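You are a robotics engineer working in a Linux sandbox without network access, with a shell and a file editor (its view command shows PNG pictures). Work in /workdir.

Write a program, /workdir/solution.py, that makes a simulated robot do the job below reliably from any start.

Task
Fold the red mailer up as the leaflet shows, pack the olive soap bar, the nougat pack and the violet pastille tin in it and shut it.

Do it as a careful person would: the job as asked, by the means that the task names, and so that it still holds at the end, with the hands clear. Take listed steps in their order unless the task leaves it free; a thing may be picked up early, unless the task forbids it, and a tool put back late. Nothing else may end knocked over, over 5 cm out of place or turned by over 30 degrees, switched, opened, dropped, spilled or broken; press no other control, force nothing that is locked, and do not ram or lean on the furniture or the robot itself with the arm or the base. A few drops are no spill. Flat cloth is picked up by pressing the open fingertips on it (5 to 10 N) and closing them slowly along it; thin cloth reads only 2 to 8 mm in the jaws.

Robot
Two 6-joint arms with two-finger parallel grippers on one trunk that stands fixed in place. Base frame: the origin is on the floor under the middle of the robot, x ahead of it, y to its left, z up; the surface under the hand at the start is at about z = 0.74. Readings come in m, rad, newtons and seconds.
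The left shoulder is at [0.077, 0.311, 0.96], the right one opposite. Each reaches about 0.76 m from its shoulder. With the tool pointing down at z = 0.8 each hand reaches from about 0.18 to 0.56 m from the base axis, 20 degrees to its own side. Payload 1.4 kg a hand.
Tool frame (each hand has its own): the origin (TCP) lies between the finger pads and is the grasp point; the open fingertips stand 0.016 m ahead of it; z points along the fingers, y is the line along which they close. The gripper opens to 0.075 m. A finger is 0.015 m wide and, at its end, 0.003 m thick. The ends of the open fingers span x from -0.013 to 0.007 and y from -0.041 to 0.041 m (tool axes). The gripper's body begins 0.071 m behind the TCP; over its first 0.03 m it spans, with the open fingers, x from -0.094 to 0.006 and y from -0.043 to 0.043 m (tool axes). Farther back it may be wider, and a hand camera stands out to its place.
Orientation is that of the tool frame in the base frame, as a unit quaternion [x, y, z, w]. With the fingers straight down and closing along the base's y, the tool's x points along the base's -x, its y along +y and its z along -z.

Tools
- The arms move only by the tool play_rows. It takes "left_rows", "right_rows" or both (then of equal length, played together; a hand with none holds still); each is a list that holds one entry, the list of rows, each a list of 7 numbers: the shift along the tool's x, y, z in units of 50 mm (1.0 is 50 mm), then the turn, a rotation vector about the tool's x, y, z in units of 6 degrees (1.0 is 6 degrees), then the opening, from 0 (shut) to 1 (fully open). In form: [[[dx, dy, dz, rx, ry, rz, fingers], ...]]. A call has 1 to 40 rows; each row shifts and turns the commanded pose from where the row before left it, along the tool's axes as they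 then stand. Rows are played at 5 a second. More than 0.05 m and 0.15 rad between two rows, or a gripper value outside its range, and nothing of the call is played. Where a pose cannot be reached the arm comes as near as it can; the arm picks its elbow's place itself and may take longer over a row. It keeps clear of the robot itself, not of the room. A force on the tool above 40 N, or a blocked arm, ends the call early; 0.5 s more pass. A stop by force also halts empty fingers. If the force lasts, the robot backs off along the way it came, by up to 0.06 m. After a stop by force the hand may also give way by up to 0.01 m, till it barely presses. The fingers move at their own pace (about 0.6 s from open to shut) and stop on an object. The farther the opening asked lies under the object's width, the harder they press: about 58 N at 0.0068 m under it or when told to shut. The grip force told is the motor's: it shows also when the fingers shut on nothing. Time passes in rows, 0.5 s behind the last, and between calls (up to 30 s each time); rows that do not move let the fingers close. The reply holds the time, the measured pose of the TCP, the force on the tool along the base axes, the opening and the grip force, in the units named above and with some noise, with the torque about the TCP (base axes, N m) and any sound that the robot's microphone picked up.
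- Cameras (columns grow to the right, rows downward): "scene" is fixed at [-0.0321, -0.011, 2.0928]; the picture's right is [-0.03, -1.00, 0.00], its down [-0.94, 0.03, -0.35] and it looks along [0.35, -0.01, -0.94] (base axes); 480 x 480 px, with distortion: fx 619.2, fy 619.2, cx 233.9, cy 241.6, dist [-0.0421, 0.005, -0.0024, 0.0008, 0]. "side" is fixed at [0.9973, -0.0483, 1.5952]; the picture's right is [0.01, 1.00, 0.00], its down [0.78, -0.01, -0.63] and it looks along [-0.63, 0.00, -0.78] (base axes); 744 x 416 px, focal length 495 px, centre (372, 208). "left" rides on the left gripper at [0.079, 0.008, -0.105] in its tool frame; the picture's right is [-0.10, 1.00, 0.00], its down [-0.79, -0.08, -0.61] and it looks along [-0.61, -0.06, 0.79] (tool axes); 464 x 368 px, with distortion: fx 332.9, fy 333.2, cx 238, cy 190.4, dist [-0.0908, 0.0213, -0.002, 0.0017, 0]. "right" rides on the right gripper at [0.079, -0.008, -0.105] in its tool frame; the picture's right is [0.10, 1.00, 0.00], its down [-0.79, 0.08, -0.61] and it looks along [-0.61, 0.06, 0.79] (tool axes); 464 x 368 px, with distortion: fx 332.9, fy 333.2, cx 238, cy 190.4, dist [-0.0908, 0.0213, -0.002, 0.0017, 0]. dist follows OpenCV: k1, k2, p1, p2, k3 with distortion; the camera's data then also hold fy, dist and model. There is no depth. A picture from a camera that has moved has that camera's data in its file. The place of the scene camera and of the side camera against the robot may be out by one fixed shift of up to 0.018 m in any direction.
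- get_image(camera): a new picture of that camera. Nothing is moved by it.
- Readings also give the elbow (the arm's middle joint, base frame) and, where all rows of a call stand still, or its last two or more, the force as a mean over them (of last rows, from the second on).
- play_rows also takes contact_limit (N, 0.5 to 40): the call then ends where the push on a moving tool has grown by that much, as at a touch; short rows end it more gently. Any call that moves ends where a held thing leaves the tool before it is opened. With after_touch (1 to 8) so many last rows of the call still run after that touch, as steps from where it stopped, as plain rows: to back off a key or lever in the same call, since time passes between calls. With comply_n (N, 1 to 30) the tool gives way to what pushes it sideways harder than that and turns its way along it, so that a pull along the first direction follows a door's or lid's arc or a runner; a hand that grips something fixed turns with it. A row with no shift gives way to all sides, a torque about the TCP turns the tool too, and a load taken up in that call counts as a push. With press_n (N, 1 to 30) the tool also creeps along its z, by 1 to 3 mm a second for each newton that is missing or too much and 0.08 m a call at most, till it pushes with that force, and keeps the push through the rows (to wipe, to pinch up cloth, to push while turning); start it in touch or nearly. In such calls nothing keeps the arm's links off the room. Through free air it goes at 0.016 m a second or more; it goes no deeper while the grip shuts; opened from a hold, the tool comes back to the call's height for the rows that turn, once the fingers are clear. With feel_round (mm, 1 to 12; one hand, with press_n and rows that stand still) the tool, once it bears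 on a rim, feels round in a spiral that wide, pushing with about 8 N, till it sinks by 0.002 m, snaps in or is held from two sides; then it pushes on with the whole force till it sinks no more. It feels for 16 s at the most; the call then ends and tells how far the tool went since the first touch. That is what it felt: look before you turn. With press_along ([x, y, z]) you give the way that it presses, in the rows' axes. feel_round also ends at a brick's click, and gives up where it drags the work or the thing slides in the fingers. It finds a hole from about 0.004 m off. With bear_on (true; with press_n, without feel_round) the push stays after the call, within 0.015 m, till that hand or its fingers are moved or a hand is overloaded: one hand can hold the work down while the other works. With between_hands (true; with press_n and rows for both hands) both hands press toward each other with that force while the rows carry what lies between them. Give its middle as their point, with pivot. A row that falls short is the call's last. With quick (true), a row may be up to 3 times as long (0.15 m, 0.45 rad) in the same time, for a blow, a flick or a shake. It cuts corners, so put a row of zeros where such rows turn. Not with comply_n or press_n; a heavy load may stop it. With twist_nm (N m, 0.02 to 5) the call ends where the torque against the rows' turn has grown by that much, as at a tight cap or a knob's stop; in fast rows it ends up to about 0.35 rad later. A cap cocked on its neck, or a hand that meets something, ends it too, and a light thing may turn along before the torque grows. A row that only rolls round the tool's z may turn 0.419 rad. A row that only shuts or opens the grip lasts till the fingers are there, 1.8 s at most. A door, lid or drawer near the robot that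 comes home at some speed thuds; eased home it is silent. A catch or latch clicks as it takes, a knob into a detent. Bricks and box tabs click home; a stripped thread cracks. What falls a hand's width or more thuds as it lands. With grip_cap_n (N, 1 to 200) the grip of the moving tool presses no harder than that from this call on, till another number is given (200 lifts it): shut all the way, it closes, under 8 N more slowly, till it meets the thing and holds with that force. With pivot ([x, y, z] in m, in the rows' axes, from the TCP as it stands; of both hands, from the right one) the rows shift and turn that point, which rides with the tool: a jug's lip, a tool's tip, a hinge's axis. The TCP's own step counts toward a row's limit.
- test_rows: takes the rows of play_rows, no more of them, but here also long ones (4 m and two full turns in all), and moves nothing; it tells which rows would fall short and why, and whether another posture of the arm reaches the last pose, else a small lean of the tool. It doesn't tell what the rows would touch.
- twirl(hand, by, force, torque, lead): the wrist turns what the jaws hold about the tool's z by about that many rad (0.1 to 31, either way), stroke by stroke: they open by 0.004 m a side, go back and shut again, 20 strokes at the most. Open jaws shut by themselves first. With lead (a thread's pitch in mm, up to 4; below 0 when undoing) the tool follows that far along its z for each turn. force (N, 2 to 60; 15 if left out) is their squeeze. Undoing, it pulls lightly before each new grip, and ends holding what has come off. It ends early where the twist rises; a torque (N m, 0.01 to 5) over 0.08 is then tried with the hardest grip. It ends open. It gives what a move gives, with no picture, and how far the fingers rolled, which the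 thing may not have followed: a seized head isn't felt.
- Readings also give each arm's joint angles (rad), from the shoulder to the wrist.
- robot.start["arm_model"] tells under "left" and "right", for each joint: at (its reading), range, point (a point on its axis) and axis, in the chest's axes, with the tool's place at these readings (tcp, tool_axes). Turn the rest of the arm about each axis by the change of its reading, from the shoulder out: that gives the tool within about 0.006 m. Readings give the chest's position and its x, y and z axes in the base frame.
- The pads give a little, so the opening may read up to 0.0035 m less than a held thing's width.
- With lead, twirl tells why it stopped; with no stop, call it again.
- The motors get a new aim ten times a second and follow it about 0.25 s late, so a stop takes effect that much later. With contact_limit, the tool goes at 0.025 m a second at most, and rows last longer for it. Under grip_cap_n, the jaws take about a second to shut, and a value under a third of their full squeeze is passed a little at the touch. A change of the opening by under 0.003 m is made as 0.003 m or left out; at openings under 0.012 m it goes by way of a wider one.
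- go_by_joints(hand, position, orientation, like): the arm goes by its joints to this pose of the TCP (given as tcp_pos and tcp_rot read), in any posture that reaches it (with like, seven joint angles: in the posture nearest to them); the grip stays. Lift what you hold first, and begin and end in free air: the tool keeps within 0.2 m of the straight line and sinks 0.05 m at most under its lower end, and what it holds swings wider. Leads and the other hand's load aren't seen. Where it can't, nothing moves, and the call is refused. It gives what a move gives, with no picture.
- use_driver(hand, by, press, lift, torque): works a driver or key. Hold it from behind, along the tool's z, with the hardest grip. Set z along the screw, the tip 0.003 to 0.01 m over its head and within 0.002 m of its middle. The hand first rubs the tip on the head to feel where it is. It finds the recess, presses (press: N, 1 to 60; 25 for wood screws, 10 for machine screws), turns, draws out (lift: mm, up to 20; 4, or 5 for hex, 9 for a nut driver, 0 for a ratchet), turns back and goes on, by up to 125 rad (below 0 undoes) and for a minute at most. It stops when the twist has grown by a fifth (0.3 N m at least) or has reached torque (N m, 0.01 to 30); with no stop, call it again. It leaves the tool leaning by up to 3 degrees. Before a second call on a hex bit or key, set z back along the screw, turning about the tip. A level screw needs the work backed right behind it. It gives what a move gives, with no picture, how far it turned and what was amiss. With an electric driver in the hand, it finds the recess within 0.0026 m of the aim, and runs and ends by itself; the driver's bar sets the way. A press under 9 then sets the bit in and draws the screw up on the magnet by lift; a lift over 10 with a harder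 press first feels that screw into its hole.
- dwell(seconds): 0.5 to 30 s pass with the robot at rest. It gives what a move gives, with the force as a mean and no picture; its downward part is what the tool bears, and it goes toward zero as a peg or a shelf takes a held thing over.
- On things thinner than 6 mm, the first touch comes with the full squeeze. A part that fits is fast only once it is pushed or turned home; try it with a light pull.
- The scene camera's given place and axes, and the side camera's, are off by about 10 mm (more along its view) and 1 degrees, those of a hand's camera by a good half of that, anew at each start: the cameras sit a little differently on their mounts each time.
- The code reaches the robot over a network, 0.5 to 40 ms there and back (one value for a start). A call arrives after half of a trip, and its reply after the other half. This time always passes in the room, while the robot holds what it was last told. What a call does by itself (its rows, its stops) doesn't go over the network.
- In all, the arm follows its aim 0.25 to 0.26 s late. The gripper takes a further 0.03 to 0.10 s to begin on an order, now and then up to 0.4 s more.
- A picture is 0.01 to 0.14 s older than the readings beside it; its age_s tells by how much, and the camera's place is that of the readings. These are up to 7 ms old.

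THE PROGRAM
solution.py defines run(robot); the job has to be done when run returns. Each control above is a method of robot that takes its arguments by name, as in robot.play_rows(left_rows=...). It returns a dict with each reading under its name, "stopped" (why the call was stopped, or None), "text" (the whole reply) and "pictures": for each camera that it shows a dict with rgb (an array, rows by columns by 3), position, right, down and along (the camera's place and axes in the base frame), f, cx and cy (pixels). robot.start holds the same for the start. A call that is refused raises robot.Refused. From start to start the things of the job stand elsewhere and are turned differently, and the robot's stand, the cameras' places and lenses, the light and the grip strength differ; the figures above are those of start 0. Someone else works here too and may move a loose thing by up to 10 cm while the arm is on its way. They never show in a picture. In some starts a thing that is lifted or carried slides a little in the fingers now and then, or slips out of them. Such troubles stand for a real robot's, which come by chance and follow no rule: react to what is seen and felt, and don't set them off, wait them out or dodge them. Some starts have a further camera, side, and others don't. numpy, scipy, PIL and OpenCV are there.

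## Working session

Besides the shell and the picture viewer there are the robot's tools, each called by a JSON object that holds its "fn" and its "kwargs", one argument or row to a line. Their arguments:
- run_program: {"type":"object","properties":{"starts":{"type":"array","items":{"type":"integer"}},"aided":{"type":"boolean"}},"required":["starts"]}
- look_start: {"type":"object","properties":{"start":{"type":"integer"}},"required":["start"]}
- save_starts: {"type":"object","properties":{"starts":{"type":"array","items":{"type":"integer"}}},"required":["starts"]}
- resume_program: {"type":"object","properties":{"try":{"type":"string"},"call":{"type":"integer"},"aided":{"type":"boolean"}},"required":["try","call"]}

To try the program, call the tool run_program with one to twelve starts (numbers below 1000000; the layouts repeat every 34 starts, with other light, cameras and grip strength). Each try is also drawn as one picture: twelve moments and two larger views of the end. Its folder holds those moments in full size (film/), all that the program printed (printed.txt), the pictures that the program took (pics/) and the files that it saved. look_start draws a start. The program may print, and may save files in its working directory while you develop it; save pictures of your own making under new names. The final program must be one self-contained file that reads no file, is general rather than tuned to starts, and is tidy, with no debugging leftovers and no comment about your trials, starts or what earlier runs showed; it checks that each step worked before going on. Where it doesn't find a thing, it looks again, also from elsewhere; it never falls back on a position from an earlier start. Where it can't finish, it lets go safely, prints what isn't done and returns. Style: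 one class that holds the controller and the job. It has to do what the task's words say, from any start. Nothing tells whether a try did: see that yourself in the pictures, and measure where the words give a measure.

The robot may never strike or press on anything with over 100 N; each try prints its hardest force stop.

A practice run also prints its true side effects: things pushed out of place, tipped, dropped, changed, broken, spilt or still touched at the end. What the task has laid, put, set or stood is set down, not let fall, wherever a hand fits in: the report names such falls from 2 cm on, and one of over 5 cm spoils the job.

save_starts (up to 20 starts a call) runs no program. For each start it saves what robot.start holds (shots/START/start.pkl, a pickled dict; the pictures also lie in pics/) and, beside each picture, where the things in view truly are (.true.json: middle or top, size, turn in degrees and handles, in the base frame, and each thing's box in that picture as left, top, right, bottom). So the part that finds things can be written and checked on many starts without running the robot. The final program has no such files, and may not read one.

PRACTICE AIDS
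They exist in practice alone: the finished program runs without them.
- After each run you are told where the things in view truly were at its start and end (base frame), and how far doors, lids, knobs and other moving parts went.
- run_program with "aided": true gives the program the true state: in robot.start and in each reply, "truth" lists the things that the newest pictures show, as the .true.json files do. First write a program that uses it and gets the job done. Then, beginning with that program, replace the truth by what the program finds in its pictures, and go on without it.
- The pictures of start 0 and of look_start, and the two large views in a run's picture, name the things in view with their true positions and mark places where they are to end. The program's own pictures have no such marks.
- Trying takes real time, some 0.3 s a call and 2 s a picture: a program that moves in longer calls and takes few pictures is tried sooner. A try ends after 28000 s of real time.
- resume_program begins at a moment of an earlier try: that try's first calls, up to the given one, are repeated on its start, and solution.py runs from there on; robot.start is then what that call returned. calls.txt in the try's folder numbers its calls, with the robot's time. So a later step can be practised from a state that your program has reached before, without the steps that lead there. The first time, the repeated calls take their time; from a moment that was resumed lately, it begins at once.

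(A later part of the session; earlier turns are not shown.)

```bash
cd /workdir; cat src/17_route.py src/20_see.py src/22_track.py
```

```text
    # ------------------------------------------------------------------ finding a way

    def card_points(self):
        """Points all over the mailer."""
        return np.vstack([np.linspace(self.rim[name][0], self.rim[name][0].mean(axis=0), 12).reshape(-1, 3) @ axes.T + origin
                          for name, (axes, origin) in self.frames().items()])

    def free_space(self, without=None):
        """A function that tells how far points are from the mailer, the other things, the table and the trunk."""
        cell, corner, shape = 0.008, np.array([0.0, -0.72, TABLE]), (110, 180, 44)
        cells = np.round((np.vstack([self.clutter(without), self.card_points()]) - corner) / cell).astype(int)
        free = np.ones(shape, bool)
        free[tuple(np.clip(cells, 0, np.array(shape) - 1).T)] = False
        free[:, :, 0] = free[:21, 36:145, 10:17] = False
        distance = distance_transform_edt(free, sampling=cell).astype('f')

        def lookup(points):
            cells = np.clip(np.round((points - corner) / cell).astype(int), 0, np.array(shape) - 1)
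            return distance[cells[..., 0], cells[..., 1], cells[..., 2]] + np.minimum(points[..., 2] - TABLE, 0)

        return lookup

    def bulk(self, hand, joints):
        """Centres and radii of the balls by which the robot keeps its arms apart."""
        tip, axes, chain = self.forward(hand, joints)
        on_hand = np.array([(-0.045, 0, -0.13), (-0.045, 0, -0.09), (-0.08, 0, -0.09), (-0.01, 0, -0.09), (0.04, 0, -0.13),
                            (0.08, 0, -0.125), (-0.02, 0, -0.045), (0, 0, -0.01)])
        on_arm = np.array([(0, 1, 0, 0), (0, 0.6, 0.4, 0), (0, 0.3, 0.7, 0), (0, 0, 1, 0), (0, 0, 0, 1)])
        centres = np.concatenate([on_arm @ chain, tip[..., None, :] + on_hand @ np.swapaxes(axes, -1, -2)], axis=-2)
        return centres, np.array([40, 40, 40, 68, 68, 53, 53, 30, 30, 18, 18, 22, 16]) / 1000

    def clearance(self, hand, joints, opening, space):
        """How far the arm keeps from everything at each set of the motors' angles, limits of the joints included."""
        shift, tilt = self.base[hand]
        tip, axes, chain = self.forward(hand, joints + self.offset[hand])
        shell = np.vstack([self.finger_points(opening)[::13], self.body_points()[::3]])
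        if self.load and self.load[0] == hand:
            shell = np.vstack([shell, self.load[1][::2]])
        points = (tip[..., None, :] + shell @ np.swapaxes(axes, -1, -2)) @ tilt.T + shift
        links = np.array([(0, 0.5, 0.5, 0), (0, 0.25, 0.75, 0), (0, 0, 1, 0), (0, 0, 0, 1)]) @ chain @ tilt.T + shift
        mine, radii = self.bulk(hand, joints)
        other = self.bulk(OTHER[hand], self.inverse(OTHER[hand], *self.sent[OTHER[hand]])[0])[0]
        apart = np.linalg.norm(mine[..., None, :] - other, axis=-1) - radii[:, None] - radii
        folded = np.linalg.norm(mine[..., 5:, None, :] - np.linspace(chain[..., 0, :], chain[..., 1, :], 4, axis=-2)[
            ..., None, :, :], axis=-1) - radii[5:, None] - 0.04
        room = np.minimum(joints - JOINT_LOW - [0, 0, 0.4, 0, 0, 0], JOINT_HIGH - joints).min(axis=-1)
        return np.min([space(points).min(axis=-1), space(links).min(axis=-1) - 0.04, apart.min(axis=(-1, -2)),
                       folded.min(axis=(-1, -2)), 0.015 + room / 3], axis=0)

    def route(self, hand, end, margin=0.04):
        """Poses along a smooth way through the joints to a pose, bent so that it keeps clear of everything."""
        first, last = (self.motor_joints(hand, *pose[:2])[0] for pose in (self.goal[hand], end))
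        space, opening = self.free_space(), max(self.goal[hand][2], end[2])
        t = np.linspace(0, 1, 31)[:, None]
        bows = np.sin(np.pi * t * [1, 2, 3]) / [1, 2, 3]

        def judge(bends):
            ways = first + t * (last - first) + bows @ bends
            steps = np.linalg.norm(np.gradient(ways, axis=-2) * [1, 1, 1, 0.5, 0.4, 0.2], axis=-1)
            clear = self.clearance(hand, ways, opening, space)
            return ways, (steps + 400 * (steps + 0.02) * np.maximum(1 - clear / margin, 0) ** 3).sum(axis=-1), clear

        way, cost, clear = judge(np.zeros((3, 6)))
        wanted = np.minimum(min(clear[0], clear[-1]) - 0.004 + 0.3 * np.minimum(t, 1 - t)[:, 0], 0.7 * margin)
        for spread in (0.25, 0.45, 0.7):
            if (clear >= wanted).all():
                break
            mean = np.zeros((3, 6))
            for _ in range(7):
                trials = np.vstack([mean + spread * self.chance.normal(size=(79, 3, 6)), [mean]])
                ways, costs, clears = judge(trials)
                best = np.argsort(costs)[:10]
                mean, spread = trials[best].mean(axis=0), 0.02 + trials[best].std(axis=0)
                if costs[best[0]] < cost:
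                    way, cost, clear = ways[best[0]], costs[best[0]], clears[best[0]]
        if clear.min() < min(0.008, clear[0] - 0.005, clear[-1] - 0.005):
            raise Hindered(f'the {hand} hand finds no clear way')
        poses = [self.true_pose(hand, joints) for joints in way]
        pace = np.cumsum([0] + [max(np.linalg.norm(b[0] - a[0]) / np.clip(gap, 0.02, 0.04),
                                    np.linalg.norm(spin_of(a[1].T @ b[1])) / 0.13, 1e-6)
                                for a, b, gap in zip(poses, poses[1:], clear)])
        marks = np.linspace(0, pace[-1], int(pace[-1]) + 2)[1:]
        return [(*self.true_pose(hand, joints), end[2], FREE)
                for joints in np.array([np.interp(marks, pace, column) for column in way.T]).T]

    def travel(self, hand, pose, approach=FREE):
        """Goes by a clear way to where the approach begins, and from there straight on to a pose."""
        tips = np.linspace(pose[0] - approach, pose[0], 2 + int(np.linalg.norm(approach) / 0.02))
        self.play({hand: self.route(hand, (tips[0], *pose[1:])) + [(tip, *pose[1:3]) for tip in tips]})

    def park(self, *hands):
        for hand in hands:
            place = np.array([0.25, 0.44 * SIDE[hand], 0.97])
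            if np.linalg.norm(self.goal[hand][0] - place) > 0.001:
                self.travel(hand, (place, TOOL_DOWN, self.goal[hand][2]))
    # ------------------------------------------------------------------ the mailer's model

    @staticmethod
    def rim_points():
        """For each panel, points along its outline with the way out of the panel at each."""
        rim = {}
        for name, (_, _, _, outline) in PANELS.items():
            sense = np.sign(cv2.contourArea(outline[:, :2].astype('f'), oriented=True))
            points, ways = [], []
            for a, b in zip(outline, np.roll(outline, -1, axis=0)):
                length = np.linalg.norm(b - a)
                count = max(1, int(length / 0.004) - 1)
                points += [a + (b - a) * (i + 1) / (count + 1) for i in range(count)]
                ways += [sense * np.cross(b - a, [0, 0, 1]) / length] * count
            rim[name] = (np.array(points), np.array(ways))
        return rim

    def frames(self, box=None, fold=None):
        """For each panel, the rotation and shift that take points of the flat pattern to where they are.

        The floor's own angle is its tilt about the back crease."""
        box = self.box if box is None else box
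        fold = fold or self.fold
        frames = {}
        for name, (parent, way, crease, _) in PANELS.items():
            if parent is None:
                axes, origin = turn('z', box[2]), np.array([box[0], box[1], TABLE + CARD / 2])
            else:
                axes, origin = frames[parent]
            bend = turn([way[1], -way[0], 0], fold[name])
            frames[name] = (axes @ bend, origin + axes @ (crease * (way - bend @ way)))
        return frames

    def at(self, a, b, z):
        """A place of the mailer's frame in the base frame."""
        return np.array([self.box[0], self.box[1], TABLE]) + turn('z', self.box[2]) @ [a, b, z]

    # ------------------------------------------------------------------ pictures

    @staticmethod
    def stated_pose(picture):
        u, _, v = np.linalg.svd(np.array([picture['right'], picture['down'], picture['along']]).T)
        return np.array(picture['position']), u @ v

    def view(self, name, picture):
        """A picture with its camera's true pose and its colours as log ratios, which shade hardly changes."""
        light = cv2.GaussianBlur(picture['rgb'].astype('f'), (0, 0), 0.6) + 4
        red_green, green_blue = np.log(light[..., 0] / light[..., 1]), np.log(light[..., 1] / light[..., 2])
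        wood = (red_green > 0.08) & (red_green < 0.5) & (green_blue > np.maximum(0.24, red_green - 0.03))
        colour = np.dstack([red_green, green_blue, np.log(light[..., 1])])
        if name not in self.wood or wood.mean() > 0.2:
            self.wood[name] = np.median(colour[wood], axis=0) if wood.any() else np.array([0.26, 0.41, 4.87])
        view = dict(picture, name=name, light=light, red_green=red_green, ground=wood, colour=colour - self.wood[name],
                    red=(red_green > 0.56) & (red_green - green_blue > 0.3) & (green_blue > -0.2),
                    joints={hand: self.read_joints(hand) for hand in SIDE}, width={hand: self.width(hand) for hand in SIDE})
        self.place_camera(view)
        view['hidden'] = self.robot_mask(view)
        return view

    def robot_mask(self, view):
        """Where in a view the robot may be in the way."""
        mask = np.zeros(view['red'].shape, 'u1')
        cube = np.array(list(itertools.product((-1, 1), repeat=3)))
        parts = [cube * [0.17, 0.44, 0.03] + [0, 0, 0.845]]
        for hand, joints in view['joints'].items():
            tip, axes = self.true_pose(hand, joints)
            fingers = self.finger_points(view['width'][hand] / JAW)
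            pieces = [fingers[fingers[:, 1] * side > 0] for side in (-1, 1)]
            if hand != view['name']:
                pieces += np.split(self.body_points(), [126, 158])
                chain = self.forward(hand, joints + self.offset[hand])[2]
                parts += [np.vstack([a + size * cube, b + size * cube])
                          for a, b, size in zip(chain, chain[1:], (0.045, 0.036, 0.056))]
            margin = 0.002 if hand == view['name'] else 0.007
            parts += [(tip + piece @ axes.T + margin * cube[:, None]).reshape(-1, 3) for piece in pieces]
        for points in parts:
            points = points[(points - view['place']) @ view['axes'][:, 2] > 0.03]
            if len(points) > 2:
                cv2.fillConvexPoly(mask, cv2.convexHull(np.round(self.project(view, points)).astype('i')), 1)
        return mask > 0

    def place_camera(self, view):
        name = view['name']
        tip, tool = self.true_pose(name, view['joints'][name]) if name in SIDE else (np.zeros(3), np.eye(3))
        view['place'], view['axes'] = tip + tool @ self.mount[name][0], tool @ self.mount[name][1]

    def look(self, name):
        return self.view(name, self.take(self.robot.get_image(camera=name))['pictures'][name])

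    @staticmethod
    def project(view, points, pose=None):
        """Pixels of points; those behind the camera or far to its side come out well off the picture."""
        place, axes = pose or (view['place'], view['axes'])
        seen = (points - place) @ axes
        depth = np.maximum(seen[..., 2], 0.005)
        x, y = np.clip(seen[..., 0] / depth, -5, 5), np.clip(seen[..., 1] / depth, -5, 5)
        k1, k2, p1, p2, k3 = view.get('dist', np.zeros(5))
        r2 = np.minimum(x * x + y * y, 1.5)
        radial = 1 + r2 * (k1 + r2 * (k2 + r2 * k3))
        x, y = x * radial + 2 * p1 * x * y + p2 * (r2 + 2 * x * x), y * radial + p1 * (r2 + 2 * y * y) + 2 * p2 * x * y
        return np.stack([view['f'] * x + view['cx'], view.get('fy', view['f']) * y + view['cy']], axis=-1)

    @staticmethod
    def sample(image, pixels):
        return map_coordinates(image.astype('f', copy=False), [pixels[..., 1], pixels[..., 0]], order=1)

    def from_above(self, view, image, xs, ys, height=0.0):
        """An image of the view laid out on a level plane, rows along x and columns along y."""
        x, y = np.meshgrid(xs, ys, indexing='ij')
        return self.sample(image, self.project(view, np.stack([x, y, np.full_like(x, TABLE + height)], axis=-1)))

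    def silhouette(self, view, frames):
        """Where the mailer shows in a view, with its panels placed as in frames."""
        outlines = [PANELS[name][3] @ axes.T + origin for name, (axes, origin) in frames.items()]
        mask = np.zeros(view['red'].shape, 'u1')
        if not outlines:
            return mask
        pixels = np.round(self.project(view, np.vstack(outlines)) * 8).astype('i')
        for polygon in np.split(pixels, np.cumsum([len(outline) for outline in outlines])[:-1]):
            cv2.fillPoly(mask, [polygon], 1, shift=3)
        return mask

    def edges(self, view, frames, reach):
        """Matches the model's outline with the nearest places, within reach pixels, where red gives way to table.

        Gives each match's panel, its point in the flat pattern, the pixel found and the edge's normal there."""
        names, flat, points, out = [], [], [], []
        for index, (name, (axes, origin)) in enumerate(frames.items()):
            rim, ways = self.rim[name]
            face = rim + [0, 0, np.sign((view['place'] - origin) @ axes[:, 2]) * CARD / 2]
            names.append(np.full(len(rim), index))
            flat.append(face)
            points.append(face @ axes.T + origin)
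            out.append(np.stack([ways @ axes.T, np.cross(ways, [0, 0, 1]) @ axes.T], axis=1))
        names, flat, points, out = map(np.concatenate, (names, flat, points, out))
        pixels = self.project(view, points)
        across, along = (self.project(view, points + 0.001 * out[:, i]) - pixels for i in (0, 1))
        normal = along[:, ::-1] * [1, -1] / (np.linalg.norm(along, axis=1)[:, None] + 1e-9)
        normal *= np.sign((normal * across).sum(axis=1))[:, None]
        mask = self.silhouette(view, frames)
        keep = ((pixels > 3) & (pixels < np.array(mask.shape[::-1]) - 4)).all(axis=1)
        keep &= (self.sample(mask, pixels + 3 * normal) < 0.3) & (self.sample(mask, pixels - 3 * normal) > 0.7)
        names, flat, pixels, normal = names[keep], flat[keep], pixels[keep], normal[keep]
        steps = np.arange(-reach - 4, reach + 4.1, 0.5)
        ray = pixels[:, None] + steps[None, :, None] * normal[:, None]
        shade, red, ground = (self.sample(view[key], ray) for key in ('red_green', 'red', 'ground'))
        drop = shade[:, 6:-10] - shade[:, 10:-6]
        score = drop * (red[:, 3:-13] > 0.5) * (np.maximum(ground[:, 12:-4], ground[:, 16:]) > 0.5)
        steps = steps[8:-8]
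        best = np.clip((score * (1 - 0.3 * np.abs(steps) / reach)).argmax(axis=1), 1, len(steps) - 2)
        each = np.arange(len(best))
        low, peak, high = (drop[each, best + i] for i in (-1, 0, 1))
        distance = steps[best] + 0.5 * np.clip((low - high) / np.minimum(2 * (low - 2 * peak + high), -1e-6), -1, 1)
        good = score[each, best] > 0.15
        return names[good], flat[good], (pixels + distance[:, None] * normal)[good], normal[good]

    def misfit(self, view, frames, matches, pose=None):
        """How many pixels each matched point of the model lies from its edge."""
        names, flat, pixels, normal = matches
        axes, origin = (np.array(part)[names] for part in zip(*frames.values()))
        points = np.einsum('nij,nj->ni', axes, flat) + origin
        return ((self.project(view, points, pose) - pixels) * normal).sum(axis=1)

    def find_blank(self, views):
        """Place and heading of the flat blank from scratch, and the share of it that shows red there."""
        cell, half = 0.004, 70
        xs, ys = np.arange(-0.1, 1.1, cell), np.arange(-0.8, 0.8, cell)
        evidence = np.mean([self.from_above(view, view['red'].astype('f') - view['ground'], xs, ys, CARD)
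                            for view in views], axis=0).astype('f')
        best = (-np.inf, None)
        for heading in range(-180, 180, 4):
            shape = np.zeros((2 * half + 1,) * 2, 'u1')
            for _, _, _, outline in PANELS.values():
                corners = (outline @ turn('z', heading).T)[:, 1::-1] / cell + half
                cv2.fillPoly(shape, [np.round(corners).astype('i')], 1)
            pattern = 2 * shape.astype('f') - cv2.dilate(shape, np.ones((13, 13), 'u1'))
            _, score, _, (j, i) = cv2.minMaxLoc(cv2.matchTemplate(evidence, pattern, cv2.TM_CCORR))
            if score > best[0]:
                best = (score, np.array([xs[i + half], ys[j + half], heading]),
                        evidence[i:i + 2 * half + 1, j:j + 2 * half + 1][shape > 0].mean())
        return best[1:]

    def fit_camera(self, view, reaches, slack):
        """Moves a view's camera, by about slack (m, rad), till the model fits; gives the fit's information matrix."""
        frames = self.frames()
        start = (view['place'], view['axes'])
        slack = np.repeat(slack, 3)
        change = np.zeros(6)

        def moved(change):
            return start[0] + change[:3], spin(change[3:]) @ start[1]

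        for reach in reaches:
            matches = self.edges(view, frames, reach)
            noise = reach / 5
            change = least_squares(
                lambda x: np.r_[self.robust(self.misfit(view, frames, matches, moved(x)) / noise), x / slack],
                change, x_scale=slack).x
            view['place'], view['axes'] = moved(change)
        error = self.misfit(view, frames, matches)
        slope = np.array([self.misfit(view, frames, matches, moved(change + 1e-6 * unit)) - error
                          for unit in np.eye(6)]) / 1e-6
        close = np.abs(error) < 1
        view['matched'], view['missed'] = close.sum(), (~close).sum()
        return slope[:, close] @ slope[:, close].T / 0.7 ** 2

    @staticmethod
    def robust(error):
        """Residuals whose squares grow only slowly for outliers."""
        return np.sign(error) * np.sqrt(np.log1p(error ** 2))


    # ------------------------------------------------------------------ following the mailer

    def overlap(self, views, box, fold):
        """The area (m^2, all views together) that is red inside the model's silhouette, less the area that isn't."""
        frames = self.frames(box, fold)
        return sum(float(cv2.sumElems(view['evidence'] * self.silhouette(view, frames))[0]) for view in views)

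    def scan_creases(self, views, panels, expected):
        """Tries each of these creases at all angles; where the views can't tell, it stays as expected."""
        for panel in panels:
            angles = np.r_[expected[panel], self.fold[panel], np.arange(-10, 150, 5.0)]
            scores = [self.overlap(views, self.box, {**self.fold, panel: angle})
                      - 1.2e-4 * min(abs(angle - expected[panel]) / 30, 1) for angle in angles]
            self.fold[panel] = angles[np.argmax(scores)]

    def scan_table(self, views):
        """Looks for the mailer, folded as it is thought to be, all round where it is thought to be."""
        view, half = views[0], 70
        centre = self.project(view, self.at(0, 0, 0.03))
        per_metre = np.array([self.project(view, self.at(0, 0, 0.03) + step) - centre for step in np.eye(3)[:2] / 100]) * 100
        padded = cv2.copyMakeBorder(view['evidence'], half, half, half, half, cv2.BORDER_CONSTANT, value=0)
        boxes = [self.box]
        for heading in self.box[2] + np.arange(-48, 49, 6):
            shape = self.silhouette(view, self.frames([*self.box[:2], heading])).astype('f')
            pixel = cv2.minMaxLoc(cv2.matchTemplate(padded, shape, cv2.TM_CCORR))[3]
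            boxes.append(np.r_[self.box[:2] + np.linalg.solve(per_metre.T, np.array(pixel) - half), heading])
        self.box = max(boxes, key=lambda box: self.overlap(views, box, self.fold) + 3e-4 * (box is boxes[0]))

    def fit_edges(self, views, doubtful):
        """Fits the mailer's pose and all its creases to the edges of the red, each as freely as it is in doubt."""
        panels = list(PANELS)[1:]
        start = np.r_[self.box, [self.fold[panel] for panel in panels]]
        slack = np.r_[0.006, 0.006, 3, [8 if panel in doubtful else 3 if abs(self.fold[panel]) > 15 else 1 for panel in panels]]

        def frames(state):
            return self.frames(state[:3], {**self.fold, **dict(zip(panels, state[3:]))})

        def errors(state):
            placed = frames(state)
            return np.concatenate([self.robust(self.misfit(view, placed, found) / noise) / 2
                                   for view, found, noise in matches] + [(state - start) / slack])

        state = start
        for reach in (7, 4, 2.5):
            matches = [(view, self.edges(view, frames(state), reach * view['zoom']), reach * view['zoom'] / 4)
                       for view in views]
            state = least_squares(errors, state, x_scale=slack, max_nfev=8).x
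        self.box = state[:3]
        self.fold.update(zip(panels, state[3:]))

    def fit_mailer(self, views, doubtful):
        """Fits the model to the views, once from where it is thought to be and once from a search all round."""
        for view in views:
            pixel = np.linalg.norm(self.at(0, 0, 0.03) - view['place']) / view['f']
            zoom = max(1, 0.0015 / pixel)
            closed = cv2.morphologyEx((view['red'] | view['hidden']).astype('u1'), cv2.MORPH_CLOSE,
                                      np.ones((2 * int(1.5 * zoom) + 3,) * 2, 'u1'))
            outside = ~binary_fill_holes(closed)
            evidence = view['red'] - (0.5 + 0.5 * view['ground']) * outside
            view.update(zoom=zoom, evidence=(evidence * pixel ** 2).astype('f'), ground=~(view['red'] | view['hidden']))
        box, expected, fits = self.box, self.fold, []
        for moved in (False, True):
            self.box, self.fold = box, dict(expected)
            if moved:
                self.scan_table(views)
            self.scan_creases(views, doubtful, expected)
            self.scan_table(views)
            self.scan_creases(views, doubtful, expected)
            self.fit_edges(views, doubtful)
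            fits.append((self.overlap(views, self.box, self.fold) - 1e-4 * moved, self.box, self.fold))
            if not doubtful:
                break
        _, self.box, self.fold = max(fits, key=lambda fit: fit[0])

    def track(self, *doubtful, hand=None):
        """Looks where the mailer is and how it is folded; the creases named may be far from what was expected."""
        self.fit_mailer([self.look(name) for name in self.fixed + [hand] * bool(hand)], doubtful)

    def inspect(self, hand, *doubtful):
        """As track, with a close look by one hand at its own side of the mailer; that hand then stands clear."""
        view = self.gaze(hand, self.at(0, 0.1 * SIDE[hand], 0.03), 0.26, self.box[2] - SIDE[hand] * np.array([90, 70, 50, 30]))
        self.park(hand)
        self.fit_mailer([self.look(name) for name in self.fixed] + [view] * bool(view), doubtful)
```

```bash
cd /workdir; cat src/25_table.py src/30_cal.py
```

```text
    # ------------------------------------------------------------------ the table and the goods

    def survey(self, views):
        """Finds the bare strip of table round the blank: its near, left and right ends and the leaflet's foot."""
        cell = 0.004
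        xs, ys = np.arange(0.08, 1.0, cell), np.arange(-0.7, 0.7, cell)
        bare = np.zeros((len(xs), len(ys)))
        for view in views:
            red_green, green_blue, green = np.moveaxis(view['colour'], -1, 0)
            off = np.maximum(np.abs(red_green) / 0.08, np.abs(green_blue) / 0.12)
            votes = 0.9 * ((off < 1) & (np.abs(green) < 0.45)) - 1.1 * ((off > 1.7) | (green < -1.1))
            bare += self.from_above(view, votes * ~(view['red'] | view['hidden']), xs, ys)

        def end(votes, start, way):
            """The index up to which the votes, counted from a start, are most for bare table."""
            return start + way * int(np.cumsum(votes[start::way]).argmax())

        i, j = np.searchsorted(xs, self.at(0.04, 0, 0)[0]), np.searchsorted(ys, self.at(0.04, 0, 0)[1])
        rows = slice(i - 15, i + 35)
        for _ in range(2):
            right, left = (end(bare[rows].sum(axis=0), j, way) for way in (-1, 1))
            near = end(bare[:, right:left].sum(axis=1), i, -1)
            rows = slice(near, i + 35)
        self.near, self.left, self.right = xs[near], ys[left], ys[right]
        beyond = cv2.blur(bare, (5, 1))
        foot = np.array([xs[end(beyond[:, k] + 0.05, i, 1)] for k in range(right, left + 1)])
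        self.far = np.stack([ys[right:left + 1], minimum_filter(median_filter(foot, 41), 5)], axis=1)

    def room_on_table(self, points):
        """How far points keep from the table's near and left edges, from the mat and from the leaflet."""
        x, y = points[..., 0], points[..., 1]
        return np.array([x - self.near, self.left - y, y - self.right, np.interp(y, *self.far.T) - x])

    def clutter(self, without=None):
        """Points on what stands about: the parts on the mat, the leaflets that lean back behind, and the goods."""
        x, y = np.meshgrid(np.arange(self.near, 0.9, 0.008), np.arange(-0.72, 0.5, 0.008))
        foot = np.where(y < self.right, self.near + 0.4, np.interp(y, *self.far.T))
        mat = y < self.right
        for pose in self.goods.values():
            mat &= np.hypot(x - pose[0], y - pose[1]) > 0.07
        height = np.maximum(0.068 * mat, np.minimum(1.6 * (x - foot), 0.25) * (y < self.left))
        points = [np.stack([x, y, TABLE + height * part], axis=-1)[height > 0] for part in (0.3, 0.65, 1)]
        for name, pose in self.goods.items():
            outline = self.outline(name, pose)
            points += [np.linspace(outline, outline.mean(axis=0), 4).reshape(-1, 3)] * (name != without)
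        return np.vstack(points)

    @staticmethod
    def outline(name, pose, top=THICK):
        """Points round the top face of one of the goods at a pose (x, y, heading of its length)."""
        width, length, _ = GOODS[name]
        around = np.arange(24) * np.pi / 12
        ring = np.stack([np.cos(around), np.sin(around)], axis=1)
        if width != length:
            ring /= np.abs(ring).max(axis=1)[:, None]
        return np.c_[ring * [length / 2, width / 2], np.zeros(24)] @ turn('z', pose[2]).T + [*pose[:2], TABLE + top]

    @staticmethod
    def likeness(name, view):
        """For each pixel, from -1 to 1, how much it looks like one of the goods; 0 where the robot is in the way."""
        def distance(colour):
            return np.linalg.norm((view['colour'] - colour) * [1, 0.8, 0.15], axis=-1)

        mine = np.min([distance(colour) for colour in GOODS[name][2]], axis=0)
        others = [(0, 0, 0), (0, 0, -0.6), (0.3, -0.13, -0.3), (0.61, -0.26, -0.5), (-0.24, -0.38, -0.8), (-0.23, -0.35, 0.5),
                  (-0.55, -0.9, -0.7)] + [colours[0] for other, (_, _, colours) in GOODS.items() if other != name]
        rest = np.min([distance(colour) for colour in others], axis=0)
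        return np.clip(2 * (rest - mine) / (rest + mine), -1, 1) * ~view['hidden']

    def screened(self, view, point):
        """Where in a view the panels are that stand between the camera and a point."""
        return self.silhouette(view, {name: (axes, origin) for name, (axes, origin) in self.frames().items()
                                      if (view['place'] - origin) @ axes[:, 2] * ((point - origin) @ axes[:, 2]) < 0}) > 0

    def spot(self, name, views, around=None, top=THICK):
        """The pose of one of the goods, on the strip or within 0.13 m of a place; None if the views don't show it."""
        cell, half = 0.003, 22
        low, high = ([self.near, self.right], [self.near + 0.5, self.left]) if around is None else (
            around[:2] - 0.13, around[:2] + 0.13)
        xs, ys = (np.arange(a - half * cell, b + half * cell, cell) for a, b in zip(low, high))
        images = [self.likeness(name, view) for view in views]
        if around is not None:
            images = [image * ~self.screened(view, np.r_[around[:2], TABLE + top]) for view, image in zip(views, images)]
        evidence = np.sum([self.from_above(view, image, xs, ys, top) for view, image in zip(views, images)], axis=0)
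        room = self.room_on_table(np.stack(np.meshgrid(xs, ys, indexing='ij'), axis=-1))
        evidence = np.where((room.min(axis=0) > -0.025) & (room[3] > 0.01), evidence, np.minimum(evidence, 0)).astype('f')
        best = (0.15 * GOODS[name][0] * GOODS[name][1] / cell ** 2, None)
        for heading in range(0, 180, 10):
            shape = np.zeros((2 * half + 1,) * 2, 'f')
            cv2.fillPoly(shape, [np.round(self.outline(name, (0, 0, heading))[:, 1::-1] / cell + half).astype('i')], 1)
            rim = cv2.dilate(shape, np.ones((7, 7), 'u1')) - shape
            scores = (cv2.matchTemplate(evidence, shape, cv2.TM_CCORR)
                      - cv2.matchTemplate(np.maximum(evidence, 0), rim, cv2.TM_CCORR))
            _, score, _, (j, i) = cv2.minMaxLoc(scores)
            if score > best[0]:
                best = (score, np.array([xs[i + half], ys[j + half], heading]))
        if best[1] is None:
            return None
        xs, ys = (np.arange(-0.075, 0.075, 0.0015) + centre for centre in best[1][:2])
        grid = np.stack([*np.meshgrid(xs, ys, indexing='ij'), np.ones((len(xs), len(ys)))], axis=-1).astype('f')
        images = [self.from_above(view, image, xs, ys, top) for view, image in zip(views, images)]

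        def shapes(pose):
            upper, lower = self.outline(name, pose, top), self.outline(name, pose, top - THICK)
            for view in views:
                cast = lower + (view['place'] - lower) * THICK / (view['place'][2] - lower[0, 2])
                faces = ConvexHull(np.vstack([upper, cast])[:, :2]).equations.astype('f')
                yield np.clip(0.5 - (grid @ faces.T).max(axis=-1) / 0.003, 0, 1)

        pose = minimize(lambda pose: -sum((shape * image).sum() for shape, image in zip(shapes(pose), images)), best[1],
                        method='Nelder-Mead', options=dict(
                            initial_simplex=best[1] + np.vstack([np.zeros(3), np.diag([0.004, 0.004, 7])]), maxfev=70)).x
        shown = max((shape * np.sign(image)).sum() / shape.sum() for shape, image in zip(shapes(pose), images))
        return pose if shown > 0.35 else None
    # ------------------------------------------------------------------ calibrating on the flat blank

    @staticmethod
    def lean(yaw=0.0, pitch=0.0, roll=0.0):
        """Tool axes: at zero the fingers point down and close along y, with the camera toward the robot.

        Roll tips the pads so that the fingers point to the left; pitch points them away from the camera."""
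        return turn('z', yaw) @ turn('x', roll) @ turn('y', -pitch) @ TOOL_DOWN

    def viewpoints(self, hand, count):
        """Poses as unlike each other as may be from which a hand's camera sees much of the blank."""
        s = SIDE[hand]
        place, axes = self.mount[hand]
        rim = np.vstack([self.rim[name][0] @ frame.T + origin for name, (frame, origin) in self.frames().items()
                         if name not in ('floor', 'back', 'lid')])
        choices = []
        for yaw, (tilt, way), distance, a in itertools.product(
                range(-150, 61, 30), [(0, 0), (35, 0), (35, -50), (35, -100), (55, -100), (35, 60)],
                (0.22, 0.27, 0.32), (-0.02, 0.08)):
            tool = turn([np.sin(np.radians(s * way)), -np.cos(np.radians(way)), 0], tilt) @ self.lean(s * yaw)
            gaze = tool @ [-0.42, 0, 0.91]
            camera = self.at(a, 0, 0) - distance * gaze
            tip = camera - tool @ place
            joints, room = self.motor_joints(hand, tip, tool)
            seen = (rim - camera) @ tool @ axes
            x, y = seen[:, :2].T / np.maximum(seen[:, 2], 1e-3)
            shown = ((np.abs(x) < 0.65) & (y > -0.55) & (y < np.where(np.abs(x) < 0.2, 0.3, -0.05))).mean()
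            if (room > 0.15 and gaze[2] < -0.6 and shown > 0.4 and tip[2] > TABLE + 0.09 and camera[0] > 0.22
                    and camera[2] > TABLE + 0.13 and 0.27 < tip[0] < 0.54 and s * tip[1] > -0.22):
                choices.append((shown, joints, (tip, tool, 1.0)))
        chosen = [max(choices, key=lambda choice: choice[0])] if choices else []
        while 0 < len(chosen) < min(count, len(choices)):
            chosen.append(max(choices, key=lambda choice: choice[0] * min(
                np.linalg.norm((choice[1] - other[1]) * [1, 1, 1, 2, 2, 1]) for other in chosen)))
        route = chosen[:1]
        while len(route) < len(chosen):
            route.append(min((choice for choice in chosen if not any(choice is done for done in route)),
                             key=lambda choice: np.abs(choice[1] - route[-1][1]).max()))
        return [choice[2] for choice in route]

    def fingertips(self, views):
        """Pixels of the two open fingertips, where the pictures of one hand show them against colour."""
        colour = np.max([view['light'][..., 0] - view['light'][..., 2] for view in views], axis=0)
        grey = (colour < 0.45 * np.median(colour[:150])).astype('u1')
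        found = []
        for y in (-0.039, 0.039):
            point = np.array([0.0045, y, 0.0])
            column, line = self.project(views[0], point, self.mount[views[0]['name']]).astype(int)
            window = cv2.morphologyEx(grey[line - 40:line + 50, column - 35:column + 35], cv2.MORPH_OPEN,
                                      np.ones((3, 3), 'u1'))
            lines, columns = np.nonzero(window)
            if len(lines) > 100 and lines.min() > 2:
                found.append((point, np.array([columns[lines < lines.min() + 2].mean() + column - 35,
                                               lines.min() - 0.5 + line - 40])))
        return found

    def solve_calibration(self, shots, stated, tips):
        """Joint offsets, camera mounts and the blank's pose that best explain what the hands' cameras saw.

        A shot is a view, its camera's pose in the blank's frame and the whitener of that pose's error."""
        guess = self.box.copy()
        arm = np.r_[np.radians([0.6, 0.6, 0.6, 4, 1.5, 2.5]), [0.005] * 3, [0.007] * 3, [0.003] * 3, [0.008] * 2]
        slack = np.r_[arm, arm, 0.03, 0.03, 3]

        def apply(x):
            for hand, part in zip(SIDE, x[:-3].reshape(2, -1)):
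                self.offset[hand] = part[:6]
                self.mount[hand] = (stated[hand][0] + part[6:9], spin(part[9:12]) @ stated[hand][1])
                # The readings are about right straight ahead of the shoulder, whatever the joints' offsets.
                ahead = np.array([0.35, 0.3 * SIDE[hand], 0.85])
                tilt = spin([*part[15:], 0])
                tip = self.forward(hand, self.inverse(hand, ahead, TOOL_DOWN)[0] + part[:6])[0]
                self.base[hand] = (ahead + part[12:15] - tilt @ tip, tilt)
            self.box = guess + x[-3:]

        def errors(x):
            apply(x)
            heading, found = turn('z', self.box[2]), []
            for view, (place, axes), whitener in shots:
                self.place_camera(view)
                found.append(whitener @ np.r_[heading.T @ (view['place'] - self.at(0, 0, 0)) - place,
                                              spin_of(heading.T @ view['axes'] @ axes.T)])
            for view, point, pixel in tips:
                found.append((self.project(view, point, self.mount[view['name']]) - pixel) / 1.5)
            return np.concatenate(found)

        x = least_squares(lambda x: np.r_[errors(x), x / slack], np.zeros(len(slack)), x_scale=slack).x
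        x = least_squares(lambda x: np.r_[3 * self.robust(errors(x) / 3), x / slack], x, x_scale=slack).x
        misfit = np.sqrt(np.mean(errors(x) ** 2))
        for hand in SIDE:
            self.goal[hand] = (*self.true_pose(hand, self.inverse(hand, *self.sent[hand])[0]), *self.goal[hand][2:])
        return misfit

    def shot(self, view, rough):
        """A hand's view of the blank with the camera's pose against it, or None where too little of it shows."""
        if rough:
            seen, _ = self.find_blank([view])
            if abs(wrap(seen[2] - self.box[2])) < 15:
                back = turn('z', self.box[2] - seen[2])
                view['place'] = self.at(0, 0, 0) + back @ (view['place'] - [seen[0], seen[1], TABLE])
                view['axes'] = back @ view['axes']
        information = self.fit_camera(view, (30, 20, 12, 6, 3, 3), (0.015, 0.06))
        if view['matched'] < 60 or view['missed'] > 0.25 * view['matched']:
            return None
        heading = turn('z', self.box[2])
        both = np.kron(np.eye(2), heading)
        spread = both.T @ np.linalg.inv(information + np.eye(6)) @ both + np.diag([0.0007] * 3 + [0.002] * 3) ** 2
        return (view, (heading.T @ (view['place'] - self.at(0, 0, 0)), heading.T @ view['axes']),
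                np.linalg.cholesky(np.linalg.inv(spread)).T)

    def calibrate(self):
        """Finds the blank, and on its known outline the true pose of both arms and of every camera."""
        stated = dict(self.mount)
        self.park(*SIDE)
        fixed = [self.look(name) for name in self.fixed]
        self.box, _ = self.find_blank(fixed)
        shots, tips, close = [], [], []
        for hand in SIDE:
            views = []
            for pose in self.viewpoints(hand, 6):
                self.travel(hand, pose)
                views.append(self.look(hand))
                shot = self.shot(views[-1], rough=not any(done[0]['name'] == hand for done in shots))
                if shot:
                    shots.append(shot)
                    self.solve_calibration(shots, stated, tips)
            tips += [(views[0], *tip) for tip in self.fingertips(views)]
            close += views
            self.park(hand)
        misfit = self.solve_calibration(shots, stated, tips)
        for view in fixed:
            self.fit_camera(view, (20, 12, 6, 3, 3), (0.012, 0.015))
            self.mount[view['name']] = (view['place'], view['axes'])
        if misfit > 3 or any(sum(shot[0]['name'] == hand for shot in shots) < 3 for hand in SIDE):
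            self.mount = stated
            raise Hindered('the cameras do not agree on the blank')
        for view in close:
            self.place_camera(view)
        for view in fixed + close:
            view['hidden'] = self.robot_mask(view)
        self.survey(fixed + close)
        self.calibrated = True
```

```bash
cd /workdir; cat src/40_fold.py src/42_plan.py
```

```text
    # ------------------------------------------------------------------ strokes

    def crease(self, panel, angle):
        """A panel's rotation and shift, as frames gives them, were it folded to this angle."""
        return self.frames(fold={**self.fold, panel: angle})[panel]

    @staticmethod
    def between(keys, steps):
        """Values from key to key, no step in any column larger than the one given for it."""
        keys = np.array(keys, float)
        values = [keys[0]] if len(keys) == 1 else []
        for key, following in zip(keys, keys[1:]):
            count = int(np.ceil((np.abs(following - key) / steps).max() - 1e-6))
            values += list(np.linspace(key, following, max(count, 1) + 1)[1:])
        return values

    def stroke(self, panel, edge, yaw, *keys, lift=0.0):
        """Poses in which the pad of the outer finger takes a panel round by a point (a, b) of its edge.

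        The tool's yaw is about the one given. Each key gives: the panel's angle, how far the fingertip's leading
        corner reaches past the edge, the push toward the crease, the jaws' opening, and the tool's skew against
        the edge, its pitch, and its roll toward the crease."""
        inward = -PANELS[panel][1]
        sense = inward @ turn('z', yaw)[:, 1]
        path = []
        for angle, bite, push, opening, skew, pitch, roll in self.between(keys, [4, 0.005, 3, 0.15, 7.5, 7.5, 7.5]):
            frame, origin = self.crease(panel, angle)
            axes = self.aim(yaw + sense * skew, pitch, sense * roll)
            corner = origin + frame @ [*edge, 0] + bite * self.aim(yaw, 0, sense * roll)[:, 2]
            across = axes[:, 1] * np.sign(axes[:, 1] @ frame @ (inward + UP))
            path.append((corner + 0.01 * axes[:, 0] + opening * JAW / 2 * across, axes, opening,
                         frame @ (push * inward + lift * UP)))
        return path

    def touch(self, panel, fold, spot, axes, opening=0.0, finger=0):
        """The pose in which the fingers touch a panel from outside at a spot (a, b), with the creases as in fold.

        With open jaws, finger is the side (tool y) of the one that touches."""
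        fold = {**self.fold, **fold}
        family = [panel]
        for name, (parent, *_) in PANELS.items():
            if parent in family and abs(fold[name]) < 15:
                family.append(name)
        outlines = [PANELS[name][3][:, :2].astype('f') for name in family]
        frame, origin = self.frames(fold=fold)[panel]
        points = self.finger_points(0.0)
        points = points[points[:, 1] * finger >= 0] @ axes.T @ frame + [*spot, 0]
        depth = next((point[2] for point in points[np.argsort(-points[:, 2])] if any(
            cv2.pointPolygonTest(outline, point[:2].tolist(), True) > -0.001 for outline in outlines)), 0.0)
        return origin + frame @ [*spot, -depth - CARD / 2] - finger * opening * JAW / 2 * axes[:, 1], axes, opening

    def shove(self, panel, *keys):
        """Poses in which the shut fingers push a panel round from outside.

        Each key gives: the panel's angle, the spot (a, b) of the pattern that the tips are at, and the tool's yaw,
        pitch and roll."""
        return [self.touch(panel, {panel: angle}, (a, b), self.aim(*lean))
                for angle, a, b, *lean in self.between(keys, [4, 0.012, 0.012, 7, 7, 7])]

    def roll_over(self, side, *keys):
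        """Poses in which the inner finger takes a standing side wall's inner half over and down into the box.

        Each key gives: that half's angle from upright, the finger's distance from its crease, the jaws' opening,
        the tool's roll toward the box and the finger's push."""
        s = SIDE[side]
        path = []
        for angle, reach, opening, roll, push in self.between(keys, [6, 0.006, 0.12, 6, 2]):
            fold = {f'{side} outer': 91, f'{side} top': min(angle, 90), f'{side} inner': max(angle - 90, 0)}
            pose = self.touch(f'{side} inner', fold, (0.0, s * (0.163 + reach)), self.aim(0, 33, -s * roll), opening, -s)
            path.append((*pose, push * self.frames(fold={**self.fold, **fold})[f'{side} inner'][0][:, 2]))
        return path

    def pin(self, hand, a, b, axes, opening=0.0, force=16.0):
        """Presses the fingertips on the card."""
        self.travel(hand, (self.at(a, b, 0.015), axes, opening), -0.025 * UP)
        self.settle(hand, 0.003)
        self.move(hand, (self.at(a, b, CARD),), (None, None, None, -force * UP), step=0.006)

    def get_under(self, hand, panel, edge, yaw, push=5.5):
        """Gets a finger under the edge of a flat panel while the other hand pins the blank.

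        The fingertip rocks on the table: one corner lifts the edge by friction, then the other turns in under it.
        Gives the last key of that stroke."""
        holder = OTHER[hand]
        way, crease = PANELS[panel][1:3]
        inward = turn('z', self.box[2]) @ -way
        per_mm = np.degrees(0.001 / (way[:2] @ edge - crease))
        keys = [(0, 0.0015, push, 0.55, 18, -12, 12), (8 * per_mm, 0, push, 0.55, 18, 14, 12),
                (8 * per_mm, 0, push, 0.55, -10, 20, 25), (20 * per_mm, 0, 3, 0.5, -4, 36, 36)]
        tip, axes, opening, _ = self.stroke(panel, edge, yaw, keys[0])[0]
        self.travel(hand, (tip + 0.008 * (UP - inward), axes, opening), -0.03 * UP)
        self.settle(hand)
        self.move(hand, (tip - 0.008 * inward, None, None, -5 * UP), (tip, None, None, 2 * inward - 5 * UP), step=0.004)
        pressing = self.goal[holder][3][2] * UP
        self.play({hand: self.line(hand, [(None, None, None, push * inward - 4 * UP)]),
                   holder: self.line(holder, [(None, None, None, pressing - push / 3 * inward)])})
        if (tip - self.pose(hand)[0]) @ inward > 0.004:
            self.move(hand, (None, None, None, (push + 2) * inward - 3 * UP))
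        path = self.stroke(panel, edge, yaw, *keys)
        downs = np.interp(np.arange(len(path)), [-1, 3, 7, len(path) - 1], [4, 2, 1, 0])
        self.play({hand: [(*pose[:3], pose[3] - down * UP) for pose, down in zip(path, downs)]})
        return keys[-1]

    def carry(self, hand, panel, *keys):
        """Poses in which a hand that pinches a panel moves the mailer.

        Each key gives: the mailer's pose, the floor's tilt, the panel's angle and the push down on the table."""
        frame, origin = self.frames()[panel]
        tip, axes, opening, force = self.goal[hand]
        tip, axes = frame.T @ (tip - origin), frame.T @ axes
        start = (*self.box, self.fold['floor'], self.fold[panel], -force[2])
        path = []
        for *box, self.fold['floor'], self.fold[panel], press in self.between([start, *keys], [0.012, 0.012, 4, 4, 4, 2]):
            self.box = np.array(box)
            frame, origin = self.frames()[panel]
            path.append((origin + frame @ tip, frame @ axes, opening, -press * UP))
        return path

    def pinch(self, hand, b, pitch):
        """Pinches the standing front wall from above."""
        frame, origin = self.frames()['front']
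        axes = turn('z', self.box[2]) @ turn('y', self.fold['front'] - 90) @ self.lean(-90 * SIDE[hand], pitch)
        tip = origin + frame @ [-0.092, b, 0]
        self.travel(hand, (tip + 0.04 * UP, axes, 0.4), -0.02 * UP)
        self.settle(hand, 0.002)
        self.move(hand, (tip,), (None, None, 0.0), (None,))
        if not 0.001 < self.width(hand) < 0.008:
            raise Hindered('the front wall is not in the jaws')

    def hold(self, hand, to, b=0.045, pitch=36.0, force=13.0):
        """Takes the mailer by its front wall, b toward the hand's side, slides it to a pose and presses it down."""
        self.pinch(hand, SIDE[hand] * b, pitch)
        self.play({hand: self.carry(hand, 'front', (*to, 0, 90, 1), (*to, 0, 90, force))})
        self.track()

    def let_go(self, hand, opening=0.4):
        self.move(hand, (None, None, None, FREE), (None, None, opening), (None,), (self.goal[hand][0] + 0.07 * UP,))

    def depth_in_blank(self, points):
        """How far inside the flat blank's outline points (a, b) lie; below zero: how far outside."""
        cell, half = 0.002, 200
        shape = np.zeros((2 * half + 1,) * 2, 'u1')
        for _, _, _, outline in PANELS.values():
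            cv2.fillPoly(shape, [np.round(outline[:, :2] / cell + half).astype('i')], 1)
        shape = cv2.morphologyEx(shape, cv2.MORPH_CLOSE, np.ones((3, 3), 'u1'))
        depth = distance_transform_edt(shape) - distance_transform_edt(1 - shape)
        return self.sample(depth, np.clip(points / cell + half, 0, 2 * half)) * cell

    def drag(self, *boxes):
        """Slides the flat blank through these poses, under the fingertips of both hands."""
        boxes = [self.box, *boxes]
        grid = np.array(list(itertools.product(np.arange(-0.1, 0.26, 0.01), np.arange(-0.21, 0.211, 0.01))))
        grid = grid[self.depth_in_blank(grid) > 0.018]
        tracks = np.array([box[:2] + grid @ turn('z', box[2])[:2, :2].T for box in boxes])
        middle = np.mean([box[:2] + turn('z', box[2])[:2, 0] * 0.05 for box in boxes], axis=0)
        spots, leans = {}, {}
        for hand, s in SIDE.items():
            wish = np.array([np.clip(middle[0], 0.36, 0.46), middle[1] + 0.12 * s])
            cost = np.linalg.norm(tracks - wish, axis=2).max(axis=0) + (tracks[..., 0].min(axis=0) < self.near + 0.02)
            spots[hand] = np.array([*grid[cost.argmin()], CARD])
            leans[hand] = self.lean(-25 * s, 20, -8 * s)
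            self.travel(hand, (self.at(*spots[hand]) + 0.012 * UP, leans[hand], 0.0), -0.03 * UP)
            self.settle(hand, 0.003)
        self.play({hand: self.line(hand, [(self.at(*spots[hand]),), (None, None, None, -5 * UP)], 0.006)
                   for hand in SIDE})
        paths = {hand: [] for hand in SIDE}
        for self.box in self.between(boxes, [0.01, 0.01, 3]):
            for hand, path in paths.items():
                way = self.at(*spots[hand]) - (path or [self.goal[hand]])[-1][0]
                path.append((self.at(*spots[hand]), leans[hand], 0.0, 3.5 * way / (np.linalg.norm(way) + 1e-6) - 5 * UP))
        self.play(paths)
        for _ in range(2):
            lags = {hand: (self.goal[hand][0] - self.pose(hand)[0]) * [1, 1, 0] for hand in SIDE}
            if not 0.006 < max(map(np.linalg.norm, lags.values())) < 0.04:
                break
            self.play({hand: self.line(hand, [(None, None, None, self.goal[hand][3] + 200 * lag)])
                       for hand, lag in lags.items()})
        self.play({hand: self.line(hand, [(None, None, None, FREE), (self.goal[hand][0] + 0.03 * UP,)])
                   for hand in SIDE})


    # ------------------------------------------------------------------ where the work is done

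    def blank_outline(self, box, panels=PANELS):
        return np.vstack([self.rim[name][0][::3] for name in panels]) @ turn('z', box[2]).T + [*box[:2], 0]

    def station(self, name):
        """The mailer's pose for a step: in easy reach, on the table, and clear of the leaflet."""
        heading, aside, low, high = STATIONS[name]
        x, y = max(0.41, self.near + 0.066), np.clip((self.left + self.right) / 2 + aside, low, high)
        panels = [panel for panel in PANELS if name == 'blank' or 'inner' in panel]
        headings = {'blank': [heading], 'overbend': range(-105, -59, 15), 'back': range(-75, 1, 15)}.get(name, [])
        while x > max(0.36, self.near + 0.06) and any(
                self.room_on_table(self.blank_outline((x, y, turned), panels))[3].min() < 0.015 for turned in headings):
            x -= 0.005
        return np.array([x, y, heading - (10 if name == 'blank' and x < 0.375 else 0)])

    def way_of_blank(self):
        """Poses by which the flat blank goes to its station, turning about its middle."""
        middle, goal = np.array([0.043, 0, 0]), self.station('blank')
        start, end = (box[:2] + (turn('z', box[2]) @ middle)[:2] for box in (self.box, goal))
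        turns = self.box[2] + wrap(goal[2] - self.box[2]) * np.linspace(0, 1, 25)
        way = []
        for t, heading in zip(np.linspace(0, 1, 25), turns):
            box = np.r_[start + (end - start) * t - (turn('z', heading) @ middle)[:2], heading]
            _, _, mat, leaflet = np.minimum(self.room_on_table(self.blank_outline(box)).min(axis=1) - 0.015, 0)
            way.append(box + np.array([leaflet, -mat, 0]) * (0 < t < 1))
        return way

    def clear_of_work(self, points, steps):
        """How far points on the table keep from what the mailer, and the fingers at its edges, sweep in these steps."""
        def local(boxes):
            return np.array([(points[..., :2] - box[:2]) @ turn('z', box[2])[:2, :2] for box in boxes])

        way = self.way_of_blank() if 'blank' in steps else [self.box]
        a, b = np.moveaxis(local(self.between([way[-1], *map(self.station, steps)], [0.02, 0.02, 6])), -1, 0)
        gaps = [np.hypot(np.maximum(np.abs(a) - 0.056, 0), np.maximum(np.abs(b) - 0.226, 0))]
        if 'blank' in steps:
            gaps.append(-self.depth_in_blank(local(way)))
        for step, finger in {'blank': (-0.135, 0.03), 'right wall': (0.008, -0.24), 'left wall': (0.008, 0.24)}.items():
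            if step in steps:
                gaps.append(np.linalg.norm(local([self.station(step)]) - finger, axis=-1) - 0.022)
        return np.vstack(gaps).min(axis=0)
```

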